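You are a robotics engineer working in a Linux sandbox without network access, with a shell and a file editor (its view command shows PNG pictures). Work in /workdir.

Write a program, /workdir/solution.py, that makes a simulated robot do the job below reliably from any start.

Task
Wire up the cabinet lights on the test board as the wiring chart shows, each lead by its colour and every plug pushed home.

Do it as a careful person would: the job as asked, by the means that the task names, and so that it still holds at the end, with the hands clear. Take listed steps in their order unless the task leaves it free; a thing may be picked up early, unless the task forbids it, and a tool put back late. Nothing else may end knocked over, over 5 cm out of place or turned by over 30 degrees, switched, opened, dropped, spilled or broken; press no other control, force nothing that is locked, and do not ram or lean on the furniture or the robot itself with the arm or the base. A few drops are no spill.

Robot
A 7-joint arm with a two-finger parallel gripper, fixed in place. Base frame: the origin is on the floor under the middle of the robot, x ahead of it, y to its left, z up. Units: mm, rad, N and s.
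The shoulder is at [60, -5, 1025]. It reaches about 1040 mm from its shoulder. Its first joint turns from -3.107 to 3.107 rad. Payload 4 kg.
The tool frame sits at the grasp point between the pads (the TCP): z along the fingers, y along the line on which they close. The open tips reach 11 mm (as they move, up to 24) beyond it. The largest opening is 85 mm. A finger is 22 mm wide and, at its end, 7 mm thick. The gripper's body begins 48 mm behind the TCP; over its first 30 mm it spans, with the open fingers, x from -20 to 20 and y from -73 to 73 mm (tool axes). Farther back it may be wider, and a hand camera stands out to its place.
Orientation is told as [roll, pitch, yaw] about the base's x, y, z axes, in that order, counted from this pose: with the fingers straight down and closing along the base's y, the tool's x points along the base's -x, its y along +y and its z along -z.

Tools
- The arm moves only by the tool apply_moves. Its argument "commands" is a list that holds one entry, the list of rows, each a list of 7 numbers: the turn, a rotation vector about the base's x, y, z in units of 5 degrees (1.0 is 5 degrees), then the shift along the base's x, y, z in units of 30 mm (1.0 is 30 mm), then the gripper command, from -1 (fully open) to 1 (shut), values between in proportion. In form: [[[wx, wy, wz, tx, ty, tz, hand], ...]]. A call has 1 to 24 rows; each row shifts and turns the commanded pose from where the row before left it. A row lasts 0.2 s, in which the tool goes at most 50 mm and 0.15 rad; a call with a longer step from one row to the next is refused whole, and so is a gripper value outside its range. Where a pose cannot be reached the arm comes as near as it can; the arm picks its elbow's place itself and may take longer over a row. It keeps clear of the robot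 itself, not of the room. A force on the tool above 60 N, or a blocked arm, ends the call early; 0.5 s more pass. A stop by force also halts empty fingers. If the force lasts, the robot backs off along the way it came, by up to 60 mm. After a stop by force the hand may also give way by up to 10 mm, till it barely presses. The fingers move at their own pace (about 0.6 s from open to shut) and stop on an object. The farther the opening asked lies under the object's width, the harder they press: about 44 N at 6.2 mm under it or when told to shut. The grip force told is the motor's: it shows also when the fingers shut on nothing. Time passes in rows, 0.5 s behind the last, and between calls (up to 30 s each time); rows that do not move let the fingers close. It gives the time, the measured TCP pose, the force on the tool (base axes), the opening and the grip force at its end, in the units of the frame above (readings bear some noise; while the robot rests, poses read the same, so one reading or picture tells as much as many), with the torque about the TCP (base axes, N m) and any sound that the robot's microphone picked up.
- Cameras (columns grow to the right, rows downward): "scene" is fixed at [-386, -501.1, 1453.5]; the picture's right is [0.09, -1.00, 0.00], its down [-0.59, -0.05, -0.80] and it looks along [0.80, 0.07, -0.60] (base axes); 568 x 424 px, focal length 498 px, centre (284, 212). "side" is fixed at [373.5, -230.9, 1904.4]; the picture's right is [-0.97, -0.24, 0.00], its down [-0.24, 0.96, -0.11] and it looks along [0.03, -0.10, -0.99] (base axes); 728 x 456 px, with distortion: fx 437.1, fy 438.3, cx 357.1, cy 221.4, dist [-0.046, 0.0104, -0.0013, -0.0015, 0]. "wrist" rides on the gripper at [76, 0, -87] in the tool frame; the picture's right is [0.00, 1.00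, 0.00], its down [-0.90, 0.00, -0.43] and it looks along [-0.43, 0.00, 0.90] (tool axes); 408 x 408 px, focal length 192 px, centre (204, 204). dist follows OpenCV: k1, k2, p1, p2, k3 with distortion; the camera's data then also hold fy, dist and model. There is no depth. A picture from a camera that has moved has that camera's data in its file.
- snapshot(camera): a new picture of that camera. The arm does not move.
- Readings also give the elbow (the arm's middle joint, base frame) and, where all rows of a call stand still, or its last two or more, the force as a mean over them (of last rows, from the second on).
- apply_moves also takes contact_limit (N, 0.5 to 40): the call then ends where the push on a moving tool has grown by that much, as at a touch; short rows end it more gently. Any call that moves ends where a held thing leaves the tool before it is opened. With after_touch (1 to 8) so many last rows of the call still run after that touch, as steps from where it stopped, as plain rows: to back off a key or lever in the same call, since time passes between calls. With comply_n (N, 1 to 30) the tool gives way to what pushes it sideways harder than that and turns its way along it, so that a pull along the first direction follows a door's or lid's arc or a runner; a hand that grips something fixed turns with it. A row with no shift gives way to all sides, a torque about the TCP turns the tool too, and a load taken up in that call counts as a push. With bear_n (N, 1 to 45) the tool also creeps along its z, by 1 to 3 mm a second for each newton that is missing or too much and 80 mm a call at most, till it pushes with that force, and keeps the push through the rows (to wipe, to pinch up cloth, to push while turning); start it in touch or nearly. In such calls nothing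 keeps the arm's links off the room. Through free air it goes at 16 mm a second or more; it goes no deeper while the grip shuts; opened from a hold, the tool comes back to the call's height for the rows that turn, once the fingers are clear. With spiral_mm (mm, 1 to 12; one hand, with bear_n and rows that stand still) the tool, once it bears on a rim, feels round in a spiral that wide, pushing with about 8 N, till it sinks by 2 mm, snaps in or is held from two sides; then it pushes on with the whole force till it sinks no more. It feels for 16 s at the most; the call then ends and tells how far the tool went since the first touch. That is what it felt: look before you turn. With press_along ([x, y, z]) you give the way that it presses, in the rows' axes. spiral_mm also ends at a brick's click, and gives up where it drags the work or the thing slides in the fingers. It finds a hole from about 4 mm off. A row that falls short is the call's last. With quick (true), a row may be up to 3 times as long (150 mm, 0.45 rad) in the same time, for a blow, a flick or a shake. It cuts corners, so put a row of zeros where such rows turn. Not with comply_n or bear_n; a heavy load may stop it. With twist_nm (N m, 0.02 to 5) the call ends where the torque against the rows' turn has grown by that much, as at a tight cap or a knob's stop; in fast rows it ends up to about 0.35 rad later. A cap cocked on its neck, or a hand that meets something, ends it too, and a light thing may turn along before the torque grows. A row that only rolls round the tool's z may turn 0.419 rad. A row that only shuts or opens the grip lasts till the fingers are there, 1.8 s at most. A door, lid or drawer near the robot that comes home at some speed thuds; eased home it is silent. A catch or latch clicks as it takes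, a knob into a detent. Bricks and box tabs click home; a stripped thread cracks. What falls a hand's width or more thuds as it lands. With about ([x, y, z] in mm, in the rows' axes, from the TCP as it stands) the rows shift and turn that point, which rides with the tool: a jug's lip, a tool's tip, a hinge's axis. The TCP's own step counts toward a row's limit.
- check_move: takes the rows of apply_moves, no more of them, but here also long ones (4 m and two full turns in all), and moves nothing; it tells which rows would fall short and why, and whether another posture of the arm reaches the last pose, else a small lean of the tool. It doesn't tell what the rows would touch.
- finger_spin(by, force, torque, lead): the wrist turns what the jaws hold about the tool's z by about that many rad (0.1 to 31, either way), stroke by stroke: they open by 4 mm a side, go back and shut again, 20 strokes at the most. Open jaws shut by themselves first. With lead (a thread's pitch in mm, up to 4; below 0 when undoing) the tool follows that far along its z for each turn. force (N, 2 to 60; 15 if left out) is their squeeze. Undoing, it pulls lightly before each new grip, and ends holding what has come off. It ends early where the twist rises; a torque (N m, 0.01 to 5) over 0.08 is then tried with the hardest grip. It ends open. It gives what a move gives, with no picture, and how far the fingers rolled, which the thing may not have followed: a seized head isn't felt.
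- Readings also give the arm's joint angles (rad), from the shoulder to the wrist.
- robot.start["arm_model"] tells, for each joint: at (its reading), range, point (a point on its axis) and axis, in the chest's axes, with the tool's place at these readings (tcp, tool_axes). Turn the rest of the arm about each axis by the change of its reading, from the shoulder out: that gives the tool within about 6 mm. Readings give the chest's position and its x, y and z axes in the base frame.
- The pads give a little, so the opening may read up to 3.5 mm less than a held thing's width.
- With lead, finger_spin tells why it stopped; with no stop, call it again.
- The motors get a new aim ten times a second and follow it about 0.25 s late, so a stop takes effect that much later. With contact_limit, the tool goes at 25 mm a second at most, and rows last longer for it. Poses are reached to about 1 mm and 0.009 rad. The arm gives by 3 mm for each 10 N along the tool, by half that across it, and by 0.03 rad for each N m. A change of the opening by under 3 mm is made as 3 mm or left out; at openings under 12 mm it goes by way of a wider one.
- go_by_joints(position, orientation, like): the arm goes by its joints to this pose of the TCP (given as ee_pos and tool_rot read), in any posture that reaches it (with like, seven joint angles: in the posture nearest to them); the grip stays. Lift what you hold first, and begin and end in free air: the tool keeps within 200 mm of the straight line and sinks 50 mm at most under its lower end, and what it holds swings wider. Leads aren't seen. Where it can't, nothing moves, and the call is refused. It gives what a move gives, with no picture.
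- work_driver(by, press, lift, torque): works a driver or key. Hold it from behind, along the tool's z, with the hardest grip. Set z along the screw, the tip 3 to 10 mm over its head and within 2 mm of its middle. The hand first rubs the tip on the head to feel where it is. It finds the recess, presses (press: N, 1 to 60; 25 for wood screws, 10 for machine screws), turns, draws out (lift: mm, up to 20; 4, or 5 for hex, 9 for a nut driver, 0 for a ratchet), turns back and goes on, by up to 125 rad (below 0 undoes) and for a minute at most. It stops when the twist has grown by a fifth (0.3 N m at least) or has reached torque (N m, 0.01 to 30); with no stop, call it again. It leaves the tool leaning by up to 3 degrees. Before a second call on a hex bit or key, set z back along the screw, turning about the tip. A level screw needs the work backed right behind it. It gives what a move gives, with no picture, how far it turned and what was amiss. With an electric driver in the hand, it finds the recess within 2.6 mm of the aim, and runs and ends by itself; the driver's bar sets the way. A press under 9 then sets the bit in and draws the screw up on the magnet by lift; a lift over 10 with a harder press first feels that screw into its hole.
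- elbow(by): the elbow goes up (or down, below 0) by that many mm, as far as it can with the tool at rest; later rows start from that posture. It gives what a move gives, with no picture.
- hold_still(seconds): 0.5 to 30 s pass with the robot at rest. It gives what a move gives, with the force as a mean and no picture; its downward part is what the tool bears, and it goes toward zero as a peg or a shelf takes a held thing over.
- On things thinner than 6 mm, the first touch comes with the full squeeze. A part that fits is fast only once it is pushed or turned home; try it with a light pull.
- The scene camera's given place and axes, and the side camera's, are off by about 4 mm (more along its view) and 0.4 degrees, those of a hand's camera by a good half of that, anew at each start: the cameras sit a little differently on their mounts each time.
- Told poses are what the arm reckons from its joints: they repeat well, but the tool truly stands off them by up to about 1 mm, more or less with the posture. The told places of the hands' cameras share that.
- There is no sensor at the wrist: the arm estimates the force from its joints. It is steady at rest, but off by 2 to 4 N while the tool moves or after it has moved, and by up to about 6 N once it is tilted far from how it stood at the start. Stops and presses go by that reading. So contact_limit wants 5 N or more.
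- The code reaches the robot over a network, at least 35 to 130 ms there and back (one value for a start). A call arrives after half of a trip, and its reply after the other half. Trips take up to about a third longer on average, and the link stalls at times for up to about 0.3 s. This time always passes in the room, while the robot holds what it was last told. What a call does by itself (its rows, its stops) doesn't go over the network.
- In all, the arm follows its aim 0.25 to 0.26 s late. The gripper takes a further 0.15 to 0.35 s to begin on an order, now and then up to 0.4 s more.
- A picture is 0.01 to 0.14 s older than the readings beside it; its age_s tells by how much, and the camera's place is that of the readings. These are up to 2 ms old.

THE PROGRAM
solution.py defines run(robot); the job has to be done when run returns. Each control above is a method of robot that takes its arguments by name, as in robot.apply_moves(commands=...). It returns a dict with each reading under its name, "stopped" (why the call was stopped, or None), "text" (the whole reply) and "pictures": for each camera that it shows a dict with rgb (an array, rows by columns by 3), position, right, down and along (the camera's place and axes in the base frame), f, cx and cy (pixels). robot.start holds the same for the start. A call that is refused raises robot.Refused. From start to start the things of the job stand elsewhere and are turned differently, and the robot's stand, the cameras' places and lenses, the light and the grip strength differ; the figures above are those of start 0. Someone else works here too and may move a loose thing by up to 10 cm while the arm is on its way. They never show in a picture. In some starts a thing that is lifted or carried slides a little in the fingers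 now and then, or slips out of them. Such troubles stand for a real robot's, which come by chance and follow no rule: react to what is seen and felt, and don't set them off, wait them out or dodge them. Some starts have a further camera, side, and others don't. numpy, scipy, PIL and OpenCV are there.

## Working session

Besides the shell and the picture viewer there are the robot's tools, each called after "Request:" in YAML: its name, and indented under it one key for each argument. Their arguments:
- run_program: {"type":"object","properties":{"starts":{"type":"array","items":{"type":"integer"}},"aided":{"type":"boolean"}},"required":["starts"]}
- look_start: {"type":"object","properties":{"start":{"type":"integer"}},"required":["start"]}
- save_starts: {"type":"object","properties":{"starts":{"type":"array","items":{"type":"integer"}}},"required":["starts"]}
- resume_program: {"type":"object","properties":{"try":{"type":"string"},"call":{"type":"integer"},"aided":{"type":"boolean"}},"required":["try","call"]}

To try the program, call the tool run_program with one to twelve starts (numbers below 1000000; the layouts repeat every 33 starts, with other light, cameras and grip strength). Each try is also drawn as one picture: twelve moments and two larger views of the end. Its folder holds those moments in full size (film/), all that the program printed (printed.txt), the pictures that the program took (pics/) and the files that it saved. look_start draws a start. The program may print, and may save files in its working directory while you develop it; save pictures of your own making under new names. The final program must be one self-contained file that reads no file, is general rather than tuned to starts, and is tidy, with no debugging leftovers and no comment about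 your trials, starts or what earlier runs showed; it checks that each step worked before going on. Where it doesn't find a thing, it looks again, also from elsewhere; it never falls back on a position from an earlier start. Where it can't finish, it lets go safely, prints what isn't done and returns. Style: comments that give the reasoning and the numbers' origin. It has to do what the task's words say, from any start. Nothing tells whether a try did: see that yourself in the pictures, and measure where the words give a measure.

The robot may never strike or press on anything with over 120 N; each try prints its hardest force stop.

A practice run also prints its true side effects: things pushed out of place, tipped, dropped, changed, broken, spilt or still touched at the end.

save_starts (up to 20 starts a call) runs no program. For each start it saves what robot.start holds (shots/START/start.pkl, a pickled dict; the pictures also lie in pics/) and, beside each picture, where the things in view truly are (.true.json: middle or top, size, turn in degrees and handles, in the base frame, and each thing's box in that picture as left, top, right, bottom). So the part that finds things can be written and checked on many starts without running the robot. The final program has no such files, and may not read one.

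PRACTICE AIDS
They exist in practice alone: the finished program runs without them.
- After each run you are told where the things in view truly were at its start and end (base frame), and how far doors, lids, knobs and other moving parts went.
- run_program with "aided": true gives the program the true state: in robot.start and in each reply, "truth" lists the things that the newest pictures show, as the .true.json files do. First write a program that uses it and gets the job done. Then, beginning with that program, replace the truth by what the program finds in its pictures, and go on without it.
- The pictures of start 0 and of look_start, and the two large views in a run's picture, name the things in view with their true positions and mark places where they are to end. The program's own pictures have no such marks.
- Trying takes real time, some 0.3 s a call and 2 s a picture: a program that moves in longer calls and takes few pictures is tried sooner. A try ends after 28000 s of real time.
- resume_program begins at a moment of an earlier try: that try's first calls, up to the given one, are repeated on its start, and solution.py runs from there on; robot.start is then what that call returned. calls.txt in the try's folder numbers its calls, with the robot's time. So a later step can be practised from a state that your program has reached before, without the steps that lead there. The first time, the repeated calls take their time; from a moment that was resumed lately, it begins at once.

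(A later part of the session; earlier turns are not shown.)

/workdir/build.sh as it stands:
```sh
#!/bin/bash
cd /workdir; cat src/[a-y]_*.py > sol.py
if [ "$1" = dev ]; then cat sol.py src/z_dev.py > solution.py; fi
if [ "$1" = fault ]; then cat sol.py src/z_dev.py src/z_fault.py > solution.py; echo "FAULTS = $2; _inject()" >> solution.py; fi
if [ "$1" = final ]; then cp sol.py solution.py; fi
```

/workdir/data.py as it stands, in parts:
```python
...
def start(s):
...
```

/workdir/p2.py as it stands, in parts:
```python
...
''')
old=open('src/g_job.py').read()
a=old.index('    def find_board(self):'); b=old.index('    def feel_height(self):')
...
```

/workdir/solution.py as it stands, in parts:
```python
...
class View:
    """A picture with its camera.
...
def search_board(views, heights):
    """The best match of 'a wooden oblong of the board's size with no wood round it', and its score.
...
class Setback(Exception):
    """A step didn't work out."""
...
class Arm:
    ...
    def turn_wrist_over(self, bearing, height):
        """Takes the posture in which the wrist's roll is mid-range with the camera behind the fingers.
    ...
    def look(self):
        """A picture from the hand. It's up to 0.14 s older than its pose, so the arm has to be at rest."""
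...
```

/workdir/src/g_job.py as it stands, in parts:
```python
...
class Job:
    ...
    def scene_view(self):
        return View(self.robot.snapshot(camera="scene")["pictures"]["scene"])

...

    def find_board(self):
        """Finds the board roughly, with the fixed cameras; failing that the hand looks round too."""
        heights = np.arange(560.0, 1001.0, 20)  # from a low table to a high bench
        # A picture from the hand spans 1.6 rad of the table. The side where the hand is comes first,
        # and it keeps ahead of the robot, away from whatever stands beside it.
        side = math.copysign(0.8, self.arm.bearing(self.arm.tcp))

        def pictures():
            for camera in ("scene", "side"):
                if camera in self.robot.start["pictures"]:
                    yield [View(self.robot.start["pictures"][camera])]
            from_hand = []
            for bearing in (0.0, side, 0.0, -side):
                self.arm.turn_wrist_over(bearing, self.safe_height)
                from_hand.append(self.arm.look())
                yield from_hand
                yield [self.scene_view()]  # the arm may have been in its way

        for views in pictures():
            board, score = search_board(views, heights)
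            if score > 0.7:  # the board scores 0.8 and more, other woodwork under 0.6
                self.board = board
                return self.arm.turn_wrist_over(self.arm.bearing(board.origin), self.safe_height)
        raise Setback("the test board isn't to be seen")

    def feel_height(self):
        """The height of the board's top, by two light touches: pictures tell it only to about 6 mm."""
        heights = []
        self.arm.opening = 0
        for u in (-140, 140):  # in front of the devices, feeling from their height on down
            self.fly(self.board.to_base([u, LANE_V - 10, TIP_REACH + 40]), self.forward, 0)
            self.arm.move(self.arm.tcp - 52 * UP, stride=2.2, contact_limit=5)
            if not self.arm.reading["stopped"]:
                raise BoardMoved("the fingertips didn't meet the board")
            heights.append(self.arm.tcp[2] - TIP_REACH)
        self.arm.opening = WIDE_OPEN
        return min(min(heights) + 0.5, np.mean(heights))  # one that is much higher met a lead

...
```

```bash
cd /workdir && grep -E "search_board|find_board" runs/030_start25/log.txt runs/030_start29/log.txt | cut -c1-160; cat t11.py | head -30; python3 -c "
from PIL import Image
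ims=[Image.open(f'runs/030_start{s}/pics/{n}_wrist.png') for s in (25,29) for n in ('005','010','015','020')]
W=Image.new('RGB',(408*4,408*2))
for i,im in enumerate(ims): W.paste(im,(408*(i%4),408*(i//4)))
W.save('v/blind.png')
"
```

```text
runs/030_start25/log.txt:search_board  -> (Board[-390. -660.  680.   90.], 0.2)
runs/030_start25/log.txt:search_board  -> (Board[280.  740.  560.   12.5], 0.2)
runs/030_start25/log.txt:  [3] pic 1 find_board
runs/030_start25/log.txt:search_board  -> (Board[ 440. -470.  560. -140.], 0.39)
runs/030_start25/log.txt:  [4] pic 2 find_board
runs/030_start25/log.txt:search_board  -> (Board[-390. -660.  680.   90.], 0.2)
runs/030_start25/log.txt:  [7] pic 3 find_board
runs/030_start25/log.txt:search_board  -> (Board[ 340. -450.  760. -140.], 0.64)
runs/030_start25/log.txt:  [8] pic 4 find_board
runs/030_start25/log.txt:search_board  -> (Board[-390. -660.  680.   90.], 0.2)
runs/030_start25/log.txt:  [11] pic 5 find_board
runs/030_start25/log.txt:search_board  -> (Board[ 340. -450.  760. -140.], 0.64)
runs/030_start25/log.txt:  [12] pic 6 find_board
runs/030_start25/log.txt:search_board  -> (Board[-390. -660.  680.   90.], 0.2)
runs/030_start25/log.txt:  [15] pic 7 find_board
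runs/030_start25/log.txt:search_board  -> (Board[ 340. -450.  760. -140.], 0.64)
runs/030_start25/log.txt:  [16] pic 8 find_board
runs/030_start25/log.txt:search_board  -> (Board[-390. -660.  680.   90.], 0.2)
runs/030_start25/log.txt:find_board () RAISED Setback("the test board isn't to be seen")
runs/030_start29/log.txt:search_board  -> (Board[-420. -220. 1000.   40.], 0.2)
runs/030_start29/log.txt:search_board  -> (Board[-130. -160. 1000. -135.], 0.21)
runs/030_start29/log.txt:  [3] pic 1 find_board
runs/030_start29/log.txt:search_board  -> (Board[ 760.  -290.   560.  -137.5], 0.4)
runs/030_start29/log.txt:  [4] pic 2 find_board
runs/030_start29/log.txt:search_board  -> (Board[-420. -220. 1000.   40.], 0.2)
runs/030_start29/log.txt:  [7] pic 3 find_board
runs/030_start29/log.txt:search_board  -> (Board[ 420.  -500.   760.  -132.5], 0.68)
runs/030_start29/log.txt:  [8] pic 4 find_board
runs/030_start29/log.txt:search_board  -> (Board[-420. -220. 1000.   40.], 0.2)
runs/030_start29/log.txt:  [11] pic 5 find_board
runs/030_start29/log.txt:search_board  -> (Board[ 420.  -500.   760.  -132.5], 0.68)
runs/030_start29/log.txt:  [12] pic 6 find_board
runs/030_start29/log.txt:search_board  -> (Board[-420. -220. 1000.   40.], 0.2)
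runs/030_start29/log.txt:  [15] pic 7 find_board
runs/030_start29/log.txt:search_board  -> (Board[ 420.  -500.   760.  -132.5], 0.68)
runs/030_start29/log.txt:  [16] pic 8 find_board
runs/030_start29/log.txt:search_board  -> (Board[-420. -220. 1000.   40.], 0.2)
runs/030_start29/log.txt:find_board () RAISED Setback("the test board isn't to be seen")
import pickle,sys,cv2,glob,numpy as np
from sol import *
def load(f):
    p=pickle.load(open(f,'rb')); v=View(p)
    ax=Rotation.from_euler('xyz',p['tool_rot']).as_matrix()@FINGERS_DOWN
    v.mask_gripper(np.array(p['ee_pos']),ax,p['w']); return p,v
if __name__=='__main__':
  ims=[]
  for s in (106,103):
    d='runs/016_start%d/'%s
    (p,v1),(q,v2)=load(d+'001_survey.pkl'),load(d+'002_survey.pkl')
    b,sc=search_board([v1,v2],p['board'][2]+np.arange(-40,41,10)); print(b.pose,sc)
    b2,_,fit,_=fit_board([v1,v2],b,[15,15,15,.03]); print(b2.pose,fit)
    row=[]
    for v in (v1,v2):
        im=cv2.resize(v.rgb[...,::-1].astype(np.uint8),None,fx=2,fy=2)
        for px in v.project(b2.to_base(EDGE_POINTS)): cv2.circle(im,tuple((px*2+.5).round().astype(int)),1,(0,255,0),-1)
        for r in find_edges(v,b,12)[0]: cv2.circle(im,tuple((r[3:5]*2+.5).round().astype(int)),2,(255,0,255),-1)
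        row.append(im[100:700])
    ims.append(np.hstack(row))
  cv2.imwrite('v/a.png',np.vstack(ims))
```

View /workdir/v/blind.png

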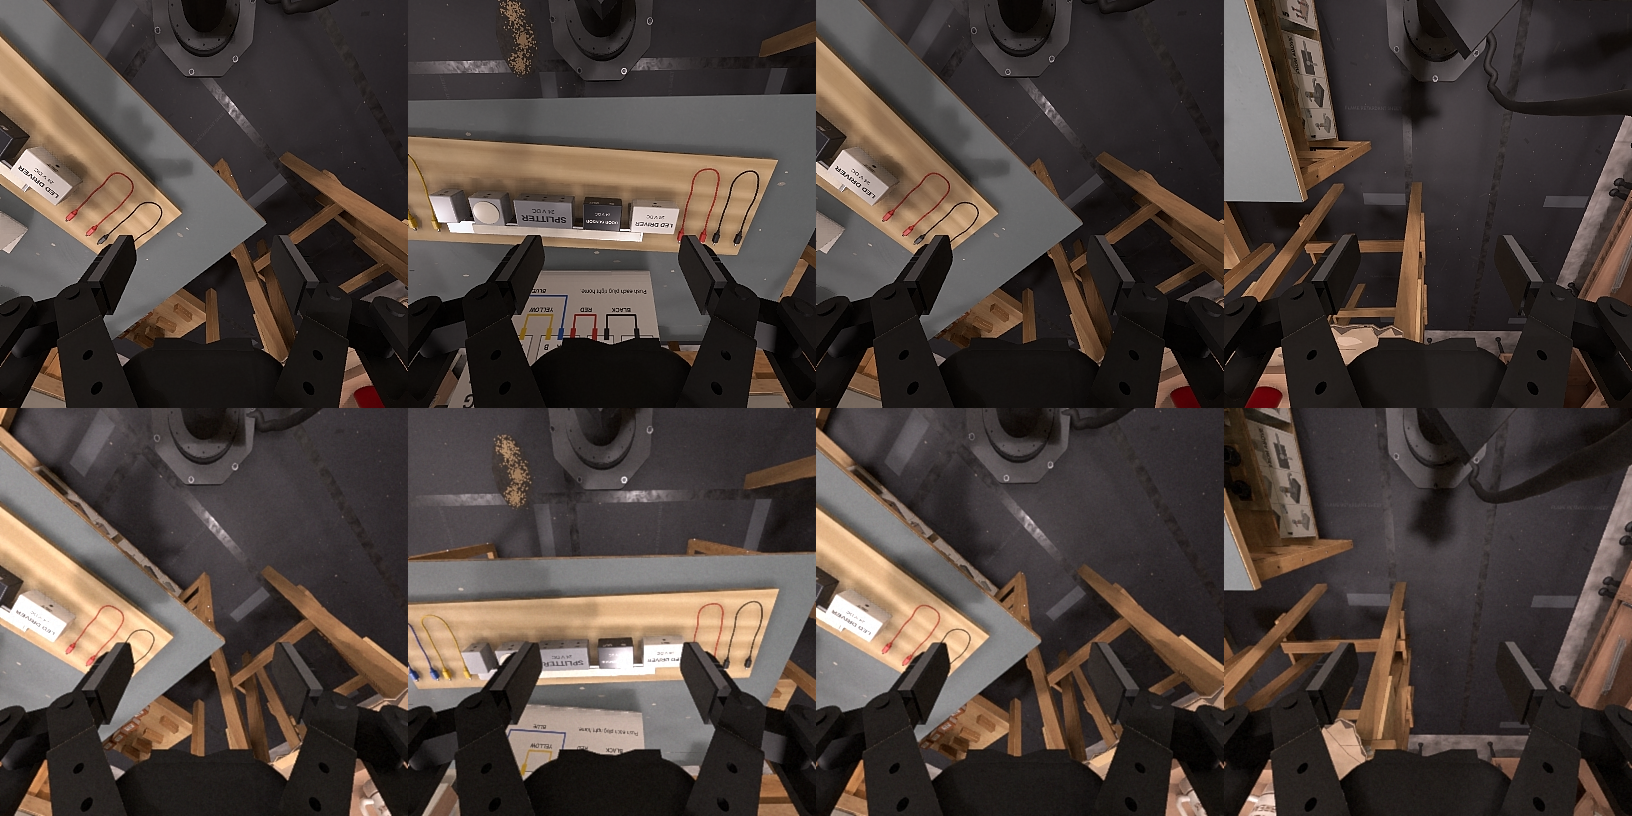

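```bash
cd /workdir && python3 - <<'EOF'
s=open('src/g_job.py').read()
a=s.index('    def find_board(self):'); b=s.index('    def feel_height(self):')
new='''    def board_matches(self):
        """Yields (board, score) from the fixed cameras and then from the hand's, as it looks round."""
        heights, from_hand = np.arange(560.0, 1001.0, 20), []  # from a low table to a high bench

        def look_towards(bearing):
            self.arm.turn_wrist_over(bearing, self.safe_height)
            from_hand.append(self.arm.look())
            return search_board(from_hand, heights)

        for camera in ("scene", "side"):
            if camera in self.robot.start["pictures"]:
                yield search_board([View(self.robot.start["pictures"][camera])], heights)
        # A picture from the hand spans 1.6 rad of the table. The side where the hand is comes first,
        # and it keeps ahead of the robot, away from whatever stands beside it.
        side = math.copysign(0.8, self.arm.bearing(self.arm.tcp))
        for bearing in (0.0, side, 0.0, -side):
            board, score = look_towards(bearing)
            yield board, score
            if score > 0.5:  # as much as a board with one end out of the picture
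                yield look_towards(float(np.clip(self.arm.bearing(board.origin), -1.1, 1.1)))
            yield search_board([self.scene_view()], heights)  # the arm may have been in its way

    def find_board(self):
        """Finds the board roughly and takes up the working posture in front of it."""
        for board, score in self.board_matches():
            if score > 0.7:  # the board scores 0.8 and more, other woodwork under 0.6
                self.board = board
                return self.arm.turn_wrist_over(self.arm.bearing(board.origin), self.safe_height)
        raise Setback("the test board isn't to be seen")

'''
open('src/g_job.py','w').write(s[:a]+new+s[b:])
EOF
./build.sh fault "dict(blind=1)"; python3 -c "import ast;ast.parse(open('/workdir/solution.py').read())"; sed -n 275,300p src/g_job.py
```

```text
        if both.match < 0.5:
            raise Setback("the two views of the plug don't agree")
        # The views tell height and dip only to 5 mm and 0.2 rad; within that the plug is taken to lie flat.
        higher = both.middle[2] - plug.middle[2]
        if higher > -8:  # not down on the table, so a tilted plug rests on its edge at the lowest
            both.middle[2] = max(both.middle[2], plug.middle[2] + PLUG_HALF_LENGTH * abs(both.dip))
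        return (plug if -8 < higher < 5 and abs(both.dip) < 0.2 else both), view

    # ----- Gripping -----

    def has_room(self, plug, lean, opening):
        """Whether the hand can come down on the plug past the board, the devices and other seated plugs."""
        gap, half = opening / 2, FINGER_HALF_WIDTH
        finger = [(x, y, z) for x in np.linspace(-half, half, 4) for y in (gap, gap + FINGER_THICKNESS)
                  for z in (23, 4, -15)]
        knuckle = [(x, gap + y, -22) for x in (-half, half) for y in (15, 30)]
        camera = [(x, y, -72) for x in (60, 95) for y in (0, 25)]
        outline = np.vstack([np.array(finger + knuckle + camera) * [1, side, 1] for side in (1, -1)])
        points = self.board.from_base(grip_place(plug, lean) + outline @ tool_axes(plug.azimuth, lean).T)[:, None]
        blocks = np.array([*BLOCKS, *(SOCKETS[k] + [[-6, -36, -6], [6, 0, 6]] for k in self.plugged)])
        beside = ((points[..., :2] < blocks[:, 0, :2] - 2) | (points[..., :2] > blocks[:, 1, :2] + 2)).any(2)
        return (beside | (points[..., 2] > blocks[:, 1, 2])).all()

    @staticmethod
    def crowding(view, leads, plug, width, opening):
        """The share of a finger's way down and in that leads take up; a crossing cord makes about 0.17."""
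```

Request:
run_program:
  starts: [25,29,7,12]
  aided: true

```text
start 25: the program ran to its end; ended at 463 s after 230 calls; force stops 0; side effects: none; picture: runs/031_start25/film.png
truly, at the start (base frame, mm): black lead middle [628.0, -159.0, 763.0]; black plug middle [715.0, -218.0, 767.0], turned -139.0 degrees; black plug middle [673.0, -254.0, 767.0], turned -139.0 degrees; red lead middle [559.0, -217.0, 763.0]; red plug middle [647.0, -276.0, 767.0], turned -139.0 degrees; red plug middle [605.0, -313.0, 767.0], turned -139.0 degrees; blue lead middle [-2.0, -699.0, 763.0]; blue plug middle [85.0, -758.0, 767.0], turned -139.0 degrees; blue plug middle [43.0, -794.0, 767.0], turned -139.0 degrees; yellow lead middle [66.0, -640.0, 763.0]; yellow plug middle [154.0, -699.0, 767.0], turned -139.0 degrees; yellow plug middle [111.0, -736.0, 767.0], turned -139.0 degrees; light test board middle [332.0, -452.0, 772.0], turned -139.0 degrees; wiring chart middle [545.0, -642.0, 877.0], turned -136.0 degrees
truly, at the end (base frame, mm): black lead middle [377.0, -240.0, 762.0]; black plug middle [474.0, -287.0, 781.0], turned -139.0 degrees; black plug middle [401.0, -349.0, 781.0], turned -139.0 degrees; red lead middle [281.0, -321.0, 761.0]; red plug middle [372.0, -374.0, 781.0], turned -139.0 degrees; red plug middle [320.0, -419.0, 781.0], turned -139.0 degrees; blue lead middle [155.0, -446.0, 766.0]; blue plug middle [291.0, -443.0, 781.0], turned -139.0 degrees; blue plug middle [132.0, -580.0, 781.0], turned -140.0 degrees; yellow lead middle [166.0, -419.0, 761.0]; yellow plug middle [262.0, -468.0, 781.0], turned -139.0 degrees; yellow plug middle [200.0, -521.0, 781.0], turned -140.0 degrees; light test board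 middle [332.0, -452.0, 772.0], turned -139.0 degrees; wiring chart middle [545.0, -642.0, 877.0], turned -136.0 degrees
sim 462.9 calls 230 pics 59 real 1181

start 29: the program ran to its end; ended at 476 s after 241 calls; force stops 0; side effects: none; picture: runs/031_start29/film.png
truly, at the start (base frame, mm): black lead middle [683.0, -178.0, 763.0]; black plug middle [776.0, -228.0, 767.0], turned -134.0 degrees; black plug middle [738.0, -269.0, 767.0], turned -134.0 degrees; red lead middle [621.0, -244.0, 763.0]; red plug middle [714.0, -293.0, 767.0], turned -134.0 degrees; red plug middle [676.0, -334.0, 767.0], turned -134.0 degrees; blue lead middle [112.0, -780.0, 763.0]; blue plug middle [205.0, -830.0, 767.0], turned -134.0 degrees; blue plug middle [166.0, -871.0, 767.0], turned -134.0 degrees; yellow lead middle [173.0, -715.0, 763.0]; yellow plug middle [267.0, -765.0, 767.0], turned -134.0 degrees; yellow plug middle [228.0, -806.0, 767.0], turned -134.0 degrees
truly, at the end (base frame, mm): black lead middle [442.0, -285.0, 761.0]; black plug middle [543.0, -321.0, 781.0], turned -134.0 degrees; black plug middle [477.0, -391.0, 781.0], turned -133.0 degrees; red lead middle [355.0, -375.0, 761.0]; red plug middle [451.0, -418.0, 781.0], turned -134.0 degrees; red plug middle [403.0, -469.0, 781.0], turned -134.0 degrees; blue lead middle [242.0, -513.0, 766.0]; blue plug middle [377.0, -496.0, 781.0], turned -133.0 degrees; blue plug middle [233.0, -648.0, 781.0], turned -134.0 degrees; yellow lead middle [251.0, -485.0, 761.0]; yellow plug middle [351.0, -524.0, 781.0], turned -134.0 degrees; yellow plug middle [295.0, -583.0, 781.0], turned -134.0 degrees; light test board middle [419.0, -500.0, 772.0], turned -134.0 degrees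; wiring chart middle [612.0, -740.0, 877.0], turned -142.0 degrees
sim 476.3 calls 241 pics 63 real 1234

start 7: the program ran to its end; ended at 471 s after 233 calls; force stops 0; side effects: none; picture: runs/031_start7/film.png
truly, at the start (base frame, mm): black lead middle [765.0, -52.0, 763.0]; black plug middle [857.0, -104.0, 767.0], turned -135.0 degrees; black plug middle [817.0, -144.0, 767.0], turned -135.0 degrees; red lead middle [701.0, -116.0, 763.0]; red plug middle [793.0, -168.0, 767.0], turned -135.0 degrees; red plug middle [754.0, -208.0, 767.0], turned -135.0 degrees; blue lead middle [179.0, -640.0, 763.0]; blue plug middle [271.0, -692.0, 767.0], turned -135.0 degrees; blue plug middle [231.0, -732.0, 767.0], turned -135.0 degrees; yellow lead middle [242.0, -576.0, 763.0]; yellow plug middle [334.0, -628.0, 767.0], turned -135.0 degrees; yellow plug middle [295.0, -668.0, 767.0], turned -135.0 degrees; light test board middle [493.0, -367.0, 772.0], turned -135.0 degrees
truly, at the end (base frame, mm): black lead middle [520.0, -154.0, 762.0]; black plug middle [621.0, -192.0, 781.0], turned -135.0 degrees; black plug middle [554.0, -260.0, 781.0], turned -135.0 degrees; red lead middle [432.0, -241.0, 761.0]; red plug middle [527.0, -287.0, 781.0], turned -135.0 degrees; red plug middle [478.0, -335.0, 781.0], turned -135.0 degrees; blue lead middle [315.0, -376.0, 766.0]; blue plug middle [451.0, -362.0, 781.0], turned -134.0 degrees; blue plug middle [303.0, -511.0, 781.0], turned -135.0 degrees; yellow lead middle [325.0, -349.0, 761.0]; yellow plug middle [424.0, -389.0, 781.0], turned -135.0 degrees; yellow plug middle [366.0, -447.0, 781.0], turned -135.0 degrees; light test board middle [493.0, -368.0, 772.0], turned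 -135.0 degrees; wiring chart middle [620.0, -591.0, 877.0], turned -126.0 degrees
truly, parts that move: laser bracket slides from 0 (shut) to 160 (open) mm: -0 at the start, -0 to -0 on the way, -0 at the end
sim 470.9 calls 233 pics 59 real 1209

start 12: the program ran to its end; ended at 468 s after 227 calls; force stops 0; side effects: none; picture: runs/031_start12/film.png
truly, at the start (base frame, mm): black lead middle [19.0, 706.0, 763.0]; black plug middle [76.0, 795.0, 767.0], turned -48.0 degrees; black plug middle [114.0, 754.0, 767.0], turned -48.0 degrees; red lead middle [79.0, 639.0, 763.0]; red plug middle [136.0, 728.0, 767.0], turned -48.0 degrees; red plug middle [174.0, 687.0, 767.0], turned -48.0 degrees; blue lead middle [573.0, 89.0, 763.0]; blue plug middle [630.0, 177.0, 767.0], turned -48.0 degrees; blue plug middle [668.0, 136.0, 767.0], turned -48.0 degrees; yellow lead middle [513.0, 155.0, 763.0]; yellow plug middle [570.0, 244.0, 767.0], turned -48.0 degrees; yellow plug middle [608.0, 203.0, 767.0], turned -48.0 degrees; light test board middle [319.0, 418.0, 772.0], turned -48.0 degrees; wiring chart middle [585.0, 546.0, 877.0], turned -57.0 degrees
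truly, at the end (base frame, mm): black lead middle [106.0, 458.0, 761.0]; black plug middle [150.0, 556.0, 781.0], turned -48.0 degrees; black plug middle [215.0, 484.0, 781.0], turned -48.0 degrees; red lead middle [189.0, 364.0, 760.0]; red plug middle [240.0, 456.0, 781.0], turned -48.0 degrees; red plug middle [286.0, 404.0, 781.0], turned -48.0 degrees; blue lead middle [317.0, 240.0, 766.0]; blue plug middle [311.0, 376.0, 781.0], turned -47.0 degrees; blue plug middle [451.0, 220.0, 781.0], turned -49.0 degrees; yellow lead middle [291.0, 251.0, 759.0]; yellow plug middle [337.0, 348.0, 781.0], turned -48.0 degrees; yellow plug middle [391.0, 287.0, 781.0], turned -48.0 degrees; light test board middle [319.0, 418.0, 772.0], turned -48.0 degrees; wiring chart middle [585.0, 546.0, 877.0], turned -57.0 degrees
sim 468.2 calls 227 pics 59 real 1214
```

```bash
cd /workdir && ./build.sh final && cp solution.py final_v4.py && awk 'length>120' solution.py | wc -l; python3 -m pyflakes solution.py 2>&1 | head; grep -nE "open\(|pickle|truth|FAULT|start [0-9]|trial|debug|TODO" solution.py; wc -l solution.py; cat src/a_model.py src/b_view.py
```

```text
0
python3.13: No module named pyflakes
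1333 solution.py
"""Wires up the cabinet-light test board: eight plugs, each into the socket of its colour.

Lengths are in mm, angles in rad. The board's frame has its origin in the middle of its top
face: u runs along the row of sockets (left to right for someone facing them), v is the way
a plug goes in, and z is up.
"""
import math
from collections import namedtuple
from contextlib import suppress
from itertools import product

import cv2
import numpy as np
from scipy.ndimage import map_coordinates
from scipy.optimize import least_squares
from scipy.spatial.transform import Rotation

# ---------------------------------------------------------------------------------------------
# The parts' own dimensions, as measured on them. Where they stand is found in the pictures.
# ---------------------------------------------------------------------------------------------

# Solid blocks, each as its (u, v, z) low corner and high corner. The first is the wooden board.
BLOCKS = np.array([
    [[-465, -128, -21], [465, 128, 0]],
    [[-265, -20, 0], [-165, 46, 40]],  # LED driver
    [[-141, -20, 0], [-59, 46, 40]],  # door sensor
    [[-34, -20, 0], [86, 46, 40]],  # splitter
    [[114, -20, 0], [178, 46, 40]],  # puck light
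    [[214, -20, 0], [258, 46, 40]],  # the bar light's inlet
    [[-202, 50, 0], [258, 86, 20]],  # bar light
], float)
ROUNDING = 2.5  # radius of the blocks' edges
TABLE_Z = BLOCKS[0, 0, 2]

# The sockets' mouths, left to right as the chart draws them too.
SOCKET_NAMES = ("driver OUT", "sensor IN", "sensor OUT", "splitter IN",
                "splitter A", "splitter B", "puck light IN", "bar light IN")
SOCKETS = np.array([[u, -20, 20] for u in (-215, -119, -81, -12, 26, 64, 146, 236)], float)
ON_BLACK = (1, 2)  # on the black sensor only a socket's pale rim shows

# A plug: a 12 x 12 x 26 body, a 10 mm barrel ahead of it and a 10 mm cord sleeve behind.
PLUG_HALF_WIDTH = 6.0
PLUG_HALF_LENGTH = 13.0
BARREL_LENGTH = 10.0
CORD_LENGTH = 330.0
CORD_RADIUS = 1.9
COLOURS = ("black", "red", "yellow", "blue")
WOOD = np.array([0.248, 0.023, -0.272])  # the logs of the board's red, green and blue, less their mean

UP = np.array([0.0, 0.0, 1.0])


def turn(rotvec):
    return Rotation.from_rotvec(rotvec).as_matrix()


def heading(angle):
    return np.array([math.cos(angle), math.sin(angle), 0.0])


def wrapped(angle):
    return (angle + math.pi) % (2 * math.pi) - math.pi


class Board:
    """Where the board lies: (x, y, z, yaw) of its frame in the base frame."""

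    def __init__(self, pose):
        self.pose = np.array(pose, float)
        self.origin, self.yaw = self.pose[:3], self.pose[3]
        self.axes = turn(self.yaw * UP)

    def to_base(self, points):
        return np.asarray(points, float) @ self.axes.T + self.origin

    def from_base(self, points):
        return (np.asarray(points, float) - self.origin) @ self.axes

    def first_hit(self, eye, rays):
        """For rays from the eye (base frame): which block each meets first (-1: none), how far."""
        slopes = rays @ self.axes
        slopes = np.where(np.abs(slopes) < 1e-9, 1e-9, slopes)
        crossings = (BLOCKS - self.from_base(eye)) / slopes[:, None, None, :]
        enter, leave = crossings.min(2).max(2), crossings.max(2).min(2)
        distance = np.where((enter < leave) & (enter > 0), enter, np.inf)
        nearest = distance.min(1)
        return np.where(np.isfinite(nearest), distance.argmin(1), -1), nearest


# ---------------------------------------------------------------------------------------------
# Pictures
# ---------------------------------------------------------------------------------------------

def ramp(values, zero, one):
    return np.clip((values - zero) / (one - zero), 0, 1)


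class View:
    """A picture with its camera.

    mount is the camera's true shift and turn in its own axes, cast the logs of its three colour gains.
    """

    def __init__(self, picture, mount=np.zeros(6), cast=np.zeros(3)):
        self.focal = float(picture["f"])
        # The given centre counts from a pixel's corner, array indices from its middle.
        self.centre = np.array([picture["cx"], picture["cy"]], float) - 0.5
        rgb = np.ascontiguousarray(picture["rgb"])
        if picture.get("dist") is not None:
            ideal = np.array([[self.focal, 0, self.centre[0]], [0, self.focal, self.centre[1]], [0, 0, 1]])
            lens = ideal.copy()
            lens[1, 1] = picture.get("fy", self.focal)
            rgb = cv2.undistort(rgb, lens, np.array(picture["dist"], float), None, ideal)
        self.raw = rgb.astype(np.float32)
        self.told_eye = np.array(picture["position"], float)
        self.told_axes = np.array([picture["right"], picture["down"], picture["along"]], float).T
        self.clear = np.ones(rgb.shape[:2], np.float32)  # 0 where the gripper is in the way
        self.set_mount(mount)
        self.set_cast(cast)

    def set_mount(self, mount):
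        self.eye = self.told_eye + self.told_axes @ mount[:3]
        self.axes = self.told_axes @ turn(mount[3:])

    def set_cast(self, cast):
        burnt_out = self.raw.min(2, keepdims=True) > 245  # white, whatever the cast
        self.rgb = np.where(burnt_out, self.raw, self.raw / np.exp(cast).astype(np.float32))
        # Colour ratios don't change with shadow or exposure. The 4 tames the grain in the dark.
        logs = np.log(cv2.GaussianBlur(self.rgb, (0, 0), 0.7) + 4)
        self.red_by_blue = logs[..., 0] - logs[..., 2]
        self.red_by_green = logs[..., 0] - logs[..., 1]

    def project(self, points):
        local = (np.asarray(points, float) - self.eye) @ self.axes
        return local[..., :2] / np.maximum(local[..., 2:], 1e-3) * self.focal + self.centre

    def rays(self, pixels):
        flat = (np.asarray(pixels, float) - self.centre) / self.focal
        rays = np.concatenate([flat, np.ones_like(flat[..., :1])], -1) @ self.axes.T
        return rays / np.linalg.norm(rays, axis=-1, keepdims=True)

    @staticmethod
    def at(image, pixels):
        """The image's values at these pixels; 0 outside it."""
        return map_coordinates(image, [pixels[..., 1], pixels[..., 0]], order=1)

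    def shows(self, pixels):
        return self.at(self.clear, pixels) > 0.99

    def mask_gripper(self, tcp, tool_axes, opening):
        """Blanks out each finger, its linkage and the palm: boxes in the tool frame, with a margin."""
        gap = opening / 2 - 1
        tip = 25 - 12 * (opening / 85) ** 2  # the tips stand out 24 when shut, 11 when wide open
        parts = [[(12, gap, tip), (12, gap + 10, tip), (12, gap, tip - 40), (13, gap + 18, tip - 38)],
                 [(13, gap, tip - 38), (12, gap + 31, tip - 45), (12, 75, -50), (20, 75, -75), (20, 10, -60)],
                 [(20, 0, -50), (20, 40, -50), (20, 0, -75), (20, 40, -75)]]
        for part in parts:
            for side in (1, -1):
                corners = np.array([(x * sign, y * side, z) for x, y, z in part for sign in (1, -1)])
                outline = cv2.convexHull(self.project(corners @ tool_axes.T + tcp).round().astype(np.int32))
                cv2.fillConvexPoly(self.clear, outline, 0)

    def blocks_seen(self, board):
        """For each pixel, which of the board's blocks it looks at (-1: none)."""
        pixels = np.indices(self.clear.shape)[::-1].reshape(2, -1).T
        return board.first_hit(self.eye, self.rays(pixels))[0].reshape(self.clear.shape)

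    def woodness(self, tint):
        """1 on wood, 0 elsewhere. ln(red/blue) is 0.52 on the board and 0.05 on the table, plus the tint."""
        warmth = self.red_by_blue - tint
        return ramp(warmth, 0.18, 0.33) * (warmth < 1.0) * (self.red_by_green - tint / 2 < 0.45)

    def likeness(self, colour, board):
        """How much each pixel has a lead's colour (0 to 1), and where that can be told at all.

        Each ramp lies midway between the lead's colour ratio and that of the wood or the grey table.
        """
        if colour == "yellow":  # a sheen pales it nearly to the wood's warmth, but its hue stays greener
            hue = self.red_by_blue - 2 * self.red_by_green
            return ramp(hue, 0.2, 0.5) * ramp(self.red_by_blue, 0.55, 0.75), self.clear
        if colour == "red":
            return ramp(self.red_by_green, 0.4, 0.8), self.clear
        if colour == "blue":
            return ramp(self.red_by_blue, 0.0, -0.5), self.clear
        # Black has no hue. On the wood it shows as a lack of warmth (its top can shine as bright as
        # the table), on the table as much darker than that. Against the devices it can't be told.
        bright, block = self.rgb.max(2), self.blocks_seen(board)

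        def against(image, surface, width=35):
            """The image as a share of the surface round it, for things up to so many px wide."""
            smooth = cv2.blur(image, (width // 7,) * 2)
            return image / np.maximum(cv2.morphologyEx(smooth * surface, cv2.MORPH_CLOSE, np.ones((width,) * 2)), 1e-3)

        wood = cv2.erode((block == 0).astype(np.float32), np.ones((5, 5)))
        warmth = against(np.minimum(self.red_by_blue, 0.6), wood)  # shaded wood keeps its warmth
        light = against(bright, wood)
        # The camera smears the wood's hue over dark faces and thin cords. Those are told by being darker
        # than any shadow (0.4 of the light), or by being sharp lines.
        on_wood = wood * np.max([ramp(warmth, 0.7, 0.45), ramp(light, 0.7, 0.45) * ramp(warmth, 1.0, 0.85),
                                 ramp(light, 0.4, 0.25), ramp(against(bright, wood, 7), 0.75, 0.55)], 0)
        on_table = ramp(against(bright, block < 0), 0.75, 0.55) * (block < 0) * (self.red_by_blue < 0.35)
        on_table = cv2.morphologyEx(on_table, cv2.MORPH_CLOSE, np.ones((7, 7)))
        return np.maximum(on_wood, on_table) * ramp(self.red_by_blue, -0.5, -0.3), self.clear * (wood + (block < 0))
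```

```bash
cd /workdir && cat src/d_plug.py src/e_chart.py; cat chk.py
```

```text
# ---------------------------------------------------------------------------------------------
# Finding plugs
# ---------------------------------------------------------------------------------------------

class Plug:
    """A plug's pose in the base frame: its body's middle, where it points, how far its nose dips."""

    def __init__(self, middle, azimuth, dip=0.0, match=0.0):
        self.middle, self.azimuth, self.dip, self.match = np.array(middle, float), azimuth, dip, match
        self.axes = turn(azimuth * UP) @ turn([0, dip, 0])  # x along the barrel, z up


def plug_parts():
    """The corners of the plug's convex parts, in its own axes: body, sleeve, a stub of cord, barrel."""
    half = np.array([PLUG_HALF_LENGTH, PLUG_HALF_WIDTH, PLUG_HALF_WIDTH])
    signs = np.array([(x, y, z) for x in (1, -1) for y in (1, -1) for z in (1, -1)])
    body = np.vstack([signs * (half - 1.3 * (1 - face)) for face in np.eye(3)])  # 1.3 mm bevels

    def cone(*rings):
        angles = np.arange(10) * math.pi / 5
        return np.array([(x, r * math.cos(a), r * math.sin(a)) for x, r in rings for a in angles])

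    return body, cone((-13, 4), (-23, 2.8)), cone((-23, CORD_RADIUS), (-45, CORD_RADIUS)), cone((13, 2.7), (22, 2.7))


PLUG_PARTS = plug_parts()


def outside_outline(view, parts, middle, axes, pixels):
    """How many px each pixel lies outside the plug's outline (below 0: inside)."""
    distances = []
    for part in parts:
        corners = view.project(part @ axes.T + middle)
        hull = corners[cv2.convexHull(corners.astype(np.float32), returnPoints=False)[:, 0]]
        sides = np.roll(hull, -1, 0) - hull
        normals = sides[:, ::-1] * [1, -1] / (np.linalg.norm(sides, axis=1, keepdims=True) + 1e-9)
        distances.append((pixels @ normals.T - (hull * normals).sum(1)).max(1))
    return np.min(distances, 0)


def fit_outline(sights, colour, pose_of, spread):
    """Fits the plug's outline to the coloured pixels of sights, each (view, likeness, usable).

    pose_of turns the unknowns, which start at 0 and are expected within spread, into the plug's
    middle and axes. Gives them, and the share by which outline and colour overlap (1 is perfect).
    """
    # 12 mm round the plug, up to where the cord may begin to bend away.
    near = np.array([(x, y, z) for x in (-33, 28) for y in (-13, 13) for z in (-6, 6)], float)
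    parts = PLUG_PARTS if colour == "black" else PLUG_PARTS[:3]  # the steel barrel lacks hue, as black does
    shrink = 0.7 if colour == "black" else 0.0  # px; pixels on its rim take on the hue of the wood behind
    values = np.zeros(len(spread))
    for blur in (2.0, 0.8):  # px; the soft outline pulls from afar, the sharp one is exact
        middle, axes = pose_of(values)
        samples = []
        for view, likeness, usable in sights:
            region = np.zeros(usable.shape, np.uint8)
            cv2.fillConvexPoly(region, cv2.convexHull(view.project(near @ axes.T + middle).round().astype(np.int32)), 1)
            rows, columns = np.nonzero(region * usable)
            if len(rows) < 60:
                return values, 0.0
            softened = cv2.GaussianBlur(likeness, (0, 0), blur - 0.5)
            samples.append((view, np.column_stack([columns, rows]).astype(float), softened[rows, columns]))

        def drawn(candidate):
            pose = pose_of(candidate)
            return np.concatenate([0.5 - 0.5 * np.tanh((outside_outline(view, parts, *pose, pixels) + shrink) / blur)
                                   for view, pixels, _ in samples])

        seen = np.concatenate([sample[2] for sample in samples])
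        values = least_squares(lambda candidate: np.concatenate([drawn(candidate) - seen, candidate / spread]),
                               values, x_scale=spread, max_nfev=12).x
    model = drawn(values)
    return values, np.minimum(model, seen).sum() / max(np.maximum(model, seen).sum(), 1.0)


def fit_plug(sights, colour, guess):
    """The plug near the guess. Its height and dip are left free only with views from two sides."""
    def plug_of(values):
        return Plug(guess.middle + values[:3], guess.azimuth + values[3], guess.dip + values[4])

    def pose_of(values):
        plug = plug_of(values)
        return plug.middle, plug.axes

    spread = [10, 10, 10, 0.5, 0.2] if len(sights) > 1 else [10, 10, 0.02, 0.5, 0.001]
    values, overlap = fit_outline(sights, colour, pose_of, np.array(spread))
    plug = plug_of(values)
    # What can't be seen is no evidence: the match falls with the hidden share of the plug's axis.
    spine = plug.middle + np.arange(-25, 18, 3)[:, None] * plug.axes[:, 0]
    plug.match = overlap * max(view.at(usable, view.project(spine)).mean() for view, _, usable in sights)
    return plug


def resting_place(view, board, point):
    """Where a plug seen towards this point lies: on the board, else on the table beside it."""
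    ray = view.rays(view.project(point))
    for floor in (0.0, TABLE_Z):
        place = view.eye + ray * (board.origin[2] + floor + PLUG_HALF_WIDTH - view.eye[2]) / ray[2]
        if (np.abs(board.from_base(place)[:2]) < BLOCKS[0, 1, :2]).all():
            break
    return place


def find_plugs(view, board, colour, around, radius):
    """The plugs of this colour that the view shows near a point, best match first."""
    cell = 2.0
    axis = np.arange(-radius, radius + 1, cell)
    ray = around - view.eye
    centre = view.eye + ray * (board.origin[2] + PLUG_HALF_WIDTH - view.eye[2]) / ray[2]
    plane = centre + np.stack([*np.meshgrid(axis, axis), np.zeros((len(axis),) * 2)], -1)
    likeness, usable = view.likeness(colour, board)
    flat = view.at(likeness * usable, view.project(plane))
    # The pattern: a body, a cord behind it, and neither beside it or ahead. The gaps leave room for
    # the plug's sides, which show in a slanting view.
    dx, dy = np.meshgrid(*[np.arange(-36, 37, cell)] * 2)
    azimuths = np.radians(np.arange(0, 360, 10))
    scores = []
    for azimuth in azimuths:
        ahead = dx * math.cos(azimuth) + dy * math.sin(azimuth)
        aside = np.abs(dy * math.cos(azimuth) - dx * math.sin(azimuth))
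        body = (np.abs(ahead) < 13) & (aside < 6)
        cord = (ahead < -13) & (ahead > -34) & (aside < 2.5)
        beside = (ahead > -30) & (ahead < 16) & (aside > np.where(ahead < -20, 7, 10)) & (aside < 16)
        before = (ahead > 22) & (ahead < 34) & (aside < 6)
        pattern = (0.75 * (body / body.sum() - beside / beside.sum())
                   + 0.25 * (cord / cord.sum() - before / before.sum()))
        scores.append(cv2.filter2D(flat, -1, pattern.astype(np.float32), borderType=cv2.BORDER_CONSTANT))
    best, way = np.max(scores, 0), np.argmax(scores, 0)
    plugs = []
    for _ in range(6):
        spot = np.unravel_index(best.argmax(), best.shape)
        if best[spot] < 0.5:  # a bare cord scores up to 0.45, a plug 0.6 and more
            break
        best[np.linalg.norm(plane - plane[spot], axis=2) < 20] = 0
        middle = resting_place(view, board, plane[spot])
        if (np.abs(board.from_base(middle)[:2]) > BLOCKS[0, 1, :2] + 130).any():
            continue  # farther from the board than a lead is likely to be pushed: the room's clutter
        for flip in (0, math.pi):
            plugs.append(fit_plug([(view, likeness, usable)], colour, Plug(middle, azimuths[way[spot]] + flip)))
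    distinct = []
    for plug in sorted(plugs, key=lambda found: -found.match):
        # Under 0.6 it is a bend of cord or a blot, and a poorer match on a plug's own sleeve is no second plug.
        offsets = [(plug.middle - other.middle) @ other.axes for other in distinct]
        if plug.match > 0.6 and all(abs(ahead) > 28 or abs(aside) > 9 for ahead, aside, _ in offsets):
            distinct.append(plug)
    return distinct


CORD_START = 27.0  # from a plug's middle to 4 mm behind its sleeve
CORD_STEP = 8.0


def trace_cord(view, board, colour, plug):
    """Follows the cord from a plug, step by step; gives its places as poses that point to the plug.

    It bends by up to 0.5 rad a step, and is lost for three steps at most where something crosses it.
    """
    likeness, usable = view.likeness(colour, board)
    image = cv2.GaussianBlur(likeness * usable, (0, 0), 1.0)
    bends = np.linspace(-0.5, 0.5, 21)
    point, azimuth = plug.middle - CORD_START * heading(plug.azimuth), plug.azimuth
    places, lost = [], 0
    while len(places) < CORD_LENGTH / CORD_STEP and lost <= 3:
        back = -np.array([heading(azimuth + bend) for bend in bends])
        ahead = point + back[:, None] * np.array([0.5, 1, 1.5, 2])[:, None] * CORD_STEP
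        scores = view.at(image, view.project(ahead)).mean(1) - 0.2 * np.abs(bends)
        lost = 0 if scores.max() > 0.25 else lost + 1
        azimuth += 0 if lost else bends[scores.argmax()]
        point = point - CORD_STEP * heading(azimuth)
        places.append(Plug(resting_place(view, board, point), azimuth, match=scores.max()))
    return places[:len(places) - lost]


# ---------------------------------------------------------------------------------------------
# Reading the chart
# ---------------------------------------------------------------------------------------------

# The chart stands behind the board and draws the sockets in a row, at 0.743 of their true spacing,
# each with an 11 mm wide plug in its lead's colour. That row is some 130 mm over the board's top.
CHART_MARKS = 0.743 * (SOCKETS[:, 0] - SOCKETS[[0, -1], 0].mean())
CHART_ROW = np.array([0.0, 290.0, 130.0])
# The share of the paper's red, green and blue that each ink takes away.
INKS = {"black": (0.78, 0.81, 0.82), "red": (0.33, 0.73, 0.76), "yellow": (0.09, 0.21, 0.66), "blue": (0.7, 0.62, 0.38)}


def read_chart(view, board):
    """The colour that the chart gives each socket, or None if this view doesn't show them all."""
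    paper = cv2.morphologyEx(cv2.GaussianBlur(view.rgb, (0, 0), 0.7), cv2.MORPH_CLOSE, np.ones((15, 15)))
    ink = np.clip(1 - view.rgb / np.maximum(paper, 30), 0, 1) * view.clear[..., None]
    strongest = np.minimum(ink.max(2), 0.5)  # so that pale yellow weighs as much as black
    cell = 2.0
    offsets = np.arange(-190, 191, cell)
    comb = cv2.GaussianBlur((np.abs(offsets[:, None] - CHART_MARKS).min(1) < 5.5).astype(np.float32)[None], (0, 0), 1.0)
    along, behind = np.meshgrid(np.arange(-450, 451, cell), np.arange(-170, 171, 4.0))
    best, marks = 0.0, None
    for yaw in np.radians(np.arange(-35, 36, 1.5)):
        level = along[..., None] * heading(yaw) + behind[..., None] * heading(yaw + math.pi / 2)
        for height in (-12, 0, 12):
            plane = board.to_base(CHART_ROW + level + height * UP)
            flat = view.at(strongest, view.project(plane))
            flat[:, ::2] += 0.02  # keeps the correlation defined where the picture is blank
            _, score, _, (column, row) = cv2.minMaxLoc(cv2.matchTemplate(flat, comb, cv2.TM_CCOEFF_NORMED))
            if score > best:
                best = score
                marks = plane[row, column + len(offsets) // 2] + CHART_MARKS[:, None] * heading(board.yaw + yaw)
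    if best < 0.8:  # the row scores over 0.9
        return None
    pixels = view.project(marks)
    seen = np.array([view.at(cv2.blur(ink[..., channel], (3, 3)), pixels) for channel in range(3)]).T
    # Blur thins an ink but doesn't change its hue, so only the direction is compared.
    inks = np.array([INKS[colour] for colour in COLOURS])
    seen /= np.maximum(np.linalg.norm(seen, axis=1, keepdims=True), 0.15)
    alike = seen @ (inks.T / np.linalg.norm(inks, axis=1))
    wiring = [COLOURS[i] for i in alike.argmax(1)]
    if alike.max(1).min() < 0.98 or any(wiring.count(colour) != 2 for colour in COLOURS):
        return None
    return wiring
"""paste 'truly, at the end' lines on stdin -> plug offsets from home in the board frame"""
import sys,re,numpy as np
U=[-215,-119,-81,-12,26,64,146,236]; W='black black red red blue yellow yellow blue'.split()
for l in sys.stdin:
    if 'plug' not in l: continue
    P=[(m[0],np.array(eval(m[1]))) for m in re.findall(r'(\w+) plug middle (\[.*?\])',l)]
    b=re.search(r'board middle (\[.*?\]), turned (\S+)',l); o=np.array(eval(b[1])); y=np.radians(float(b[2]))
    A=np.array([[np.cos(y),np.sin(y)],[-np.sin(y),np.cos(y)]])
    Q=sorted([(*(A@(p-o)[:2]),p[2],c) for c,p in P]); q=np.array([x[:3] for x in Q])
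    line=np.polyfit(q[:,0],q[:,1],1)
    print(l[:4],[x[3] for x in Q]==W,'du',np.abs(q[:,0]-U).max().round(1),'v',line[1].round(1),'dev',np.abs(q[:,1]-np.polyval(line,q[:,0])).max().round(1),'z',q[:,2].min(),q[:,2].max())
```

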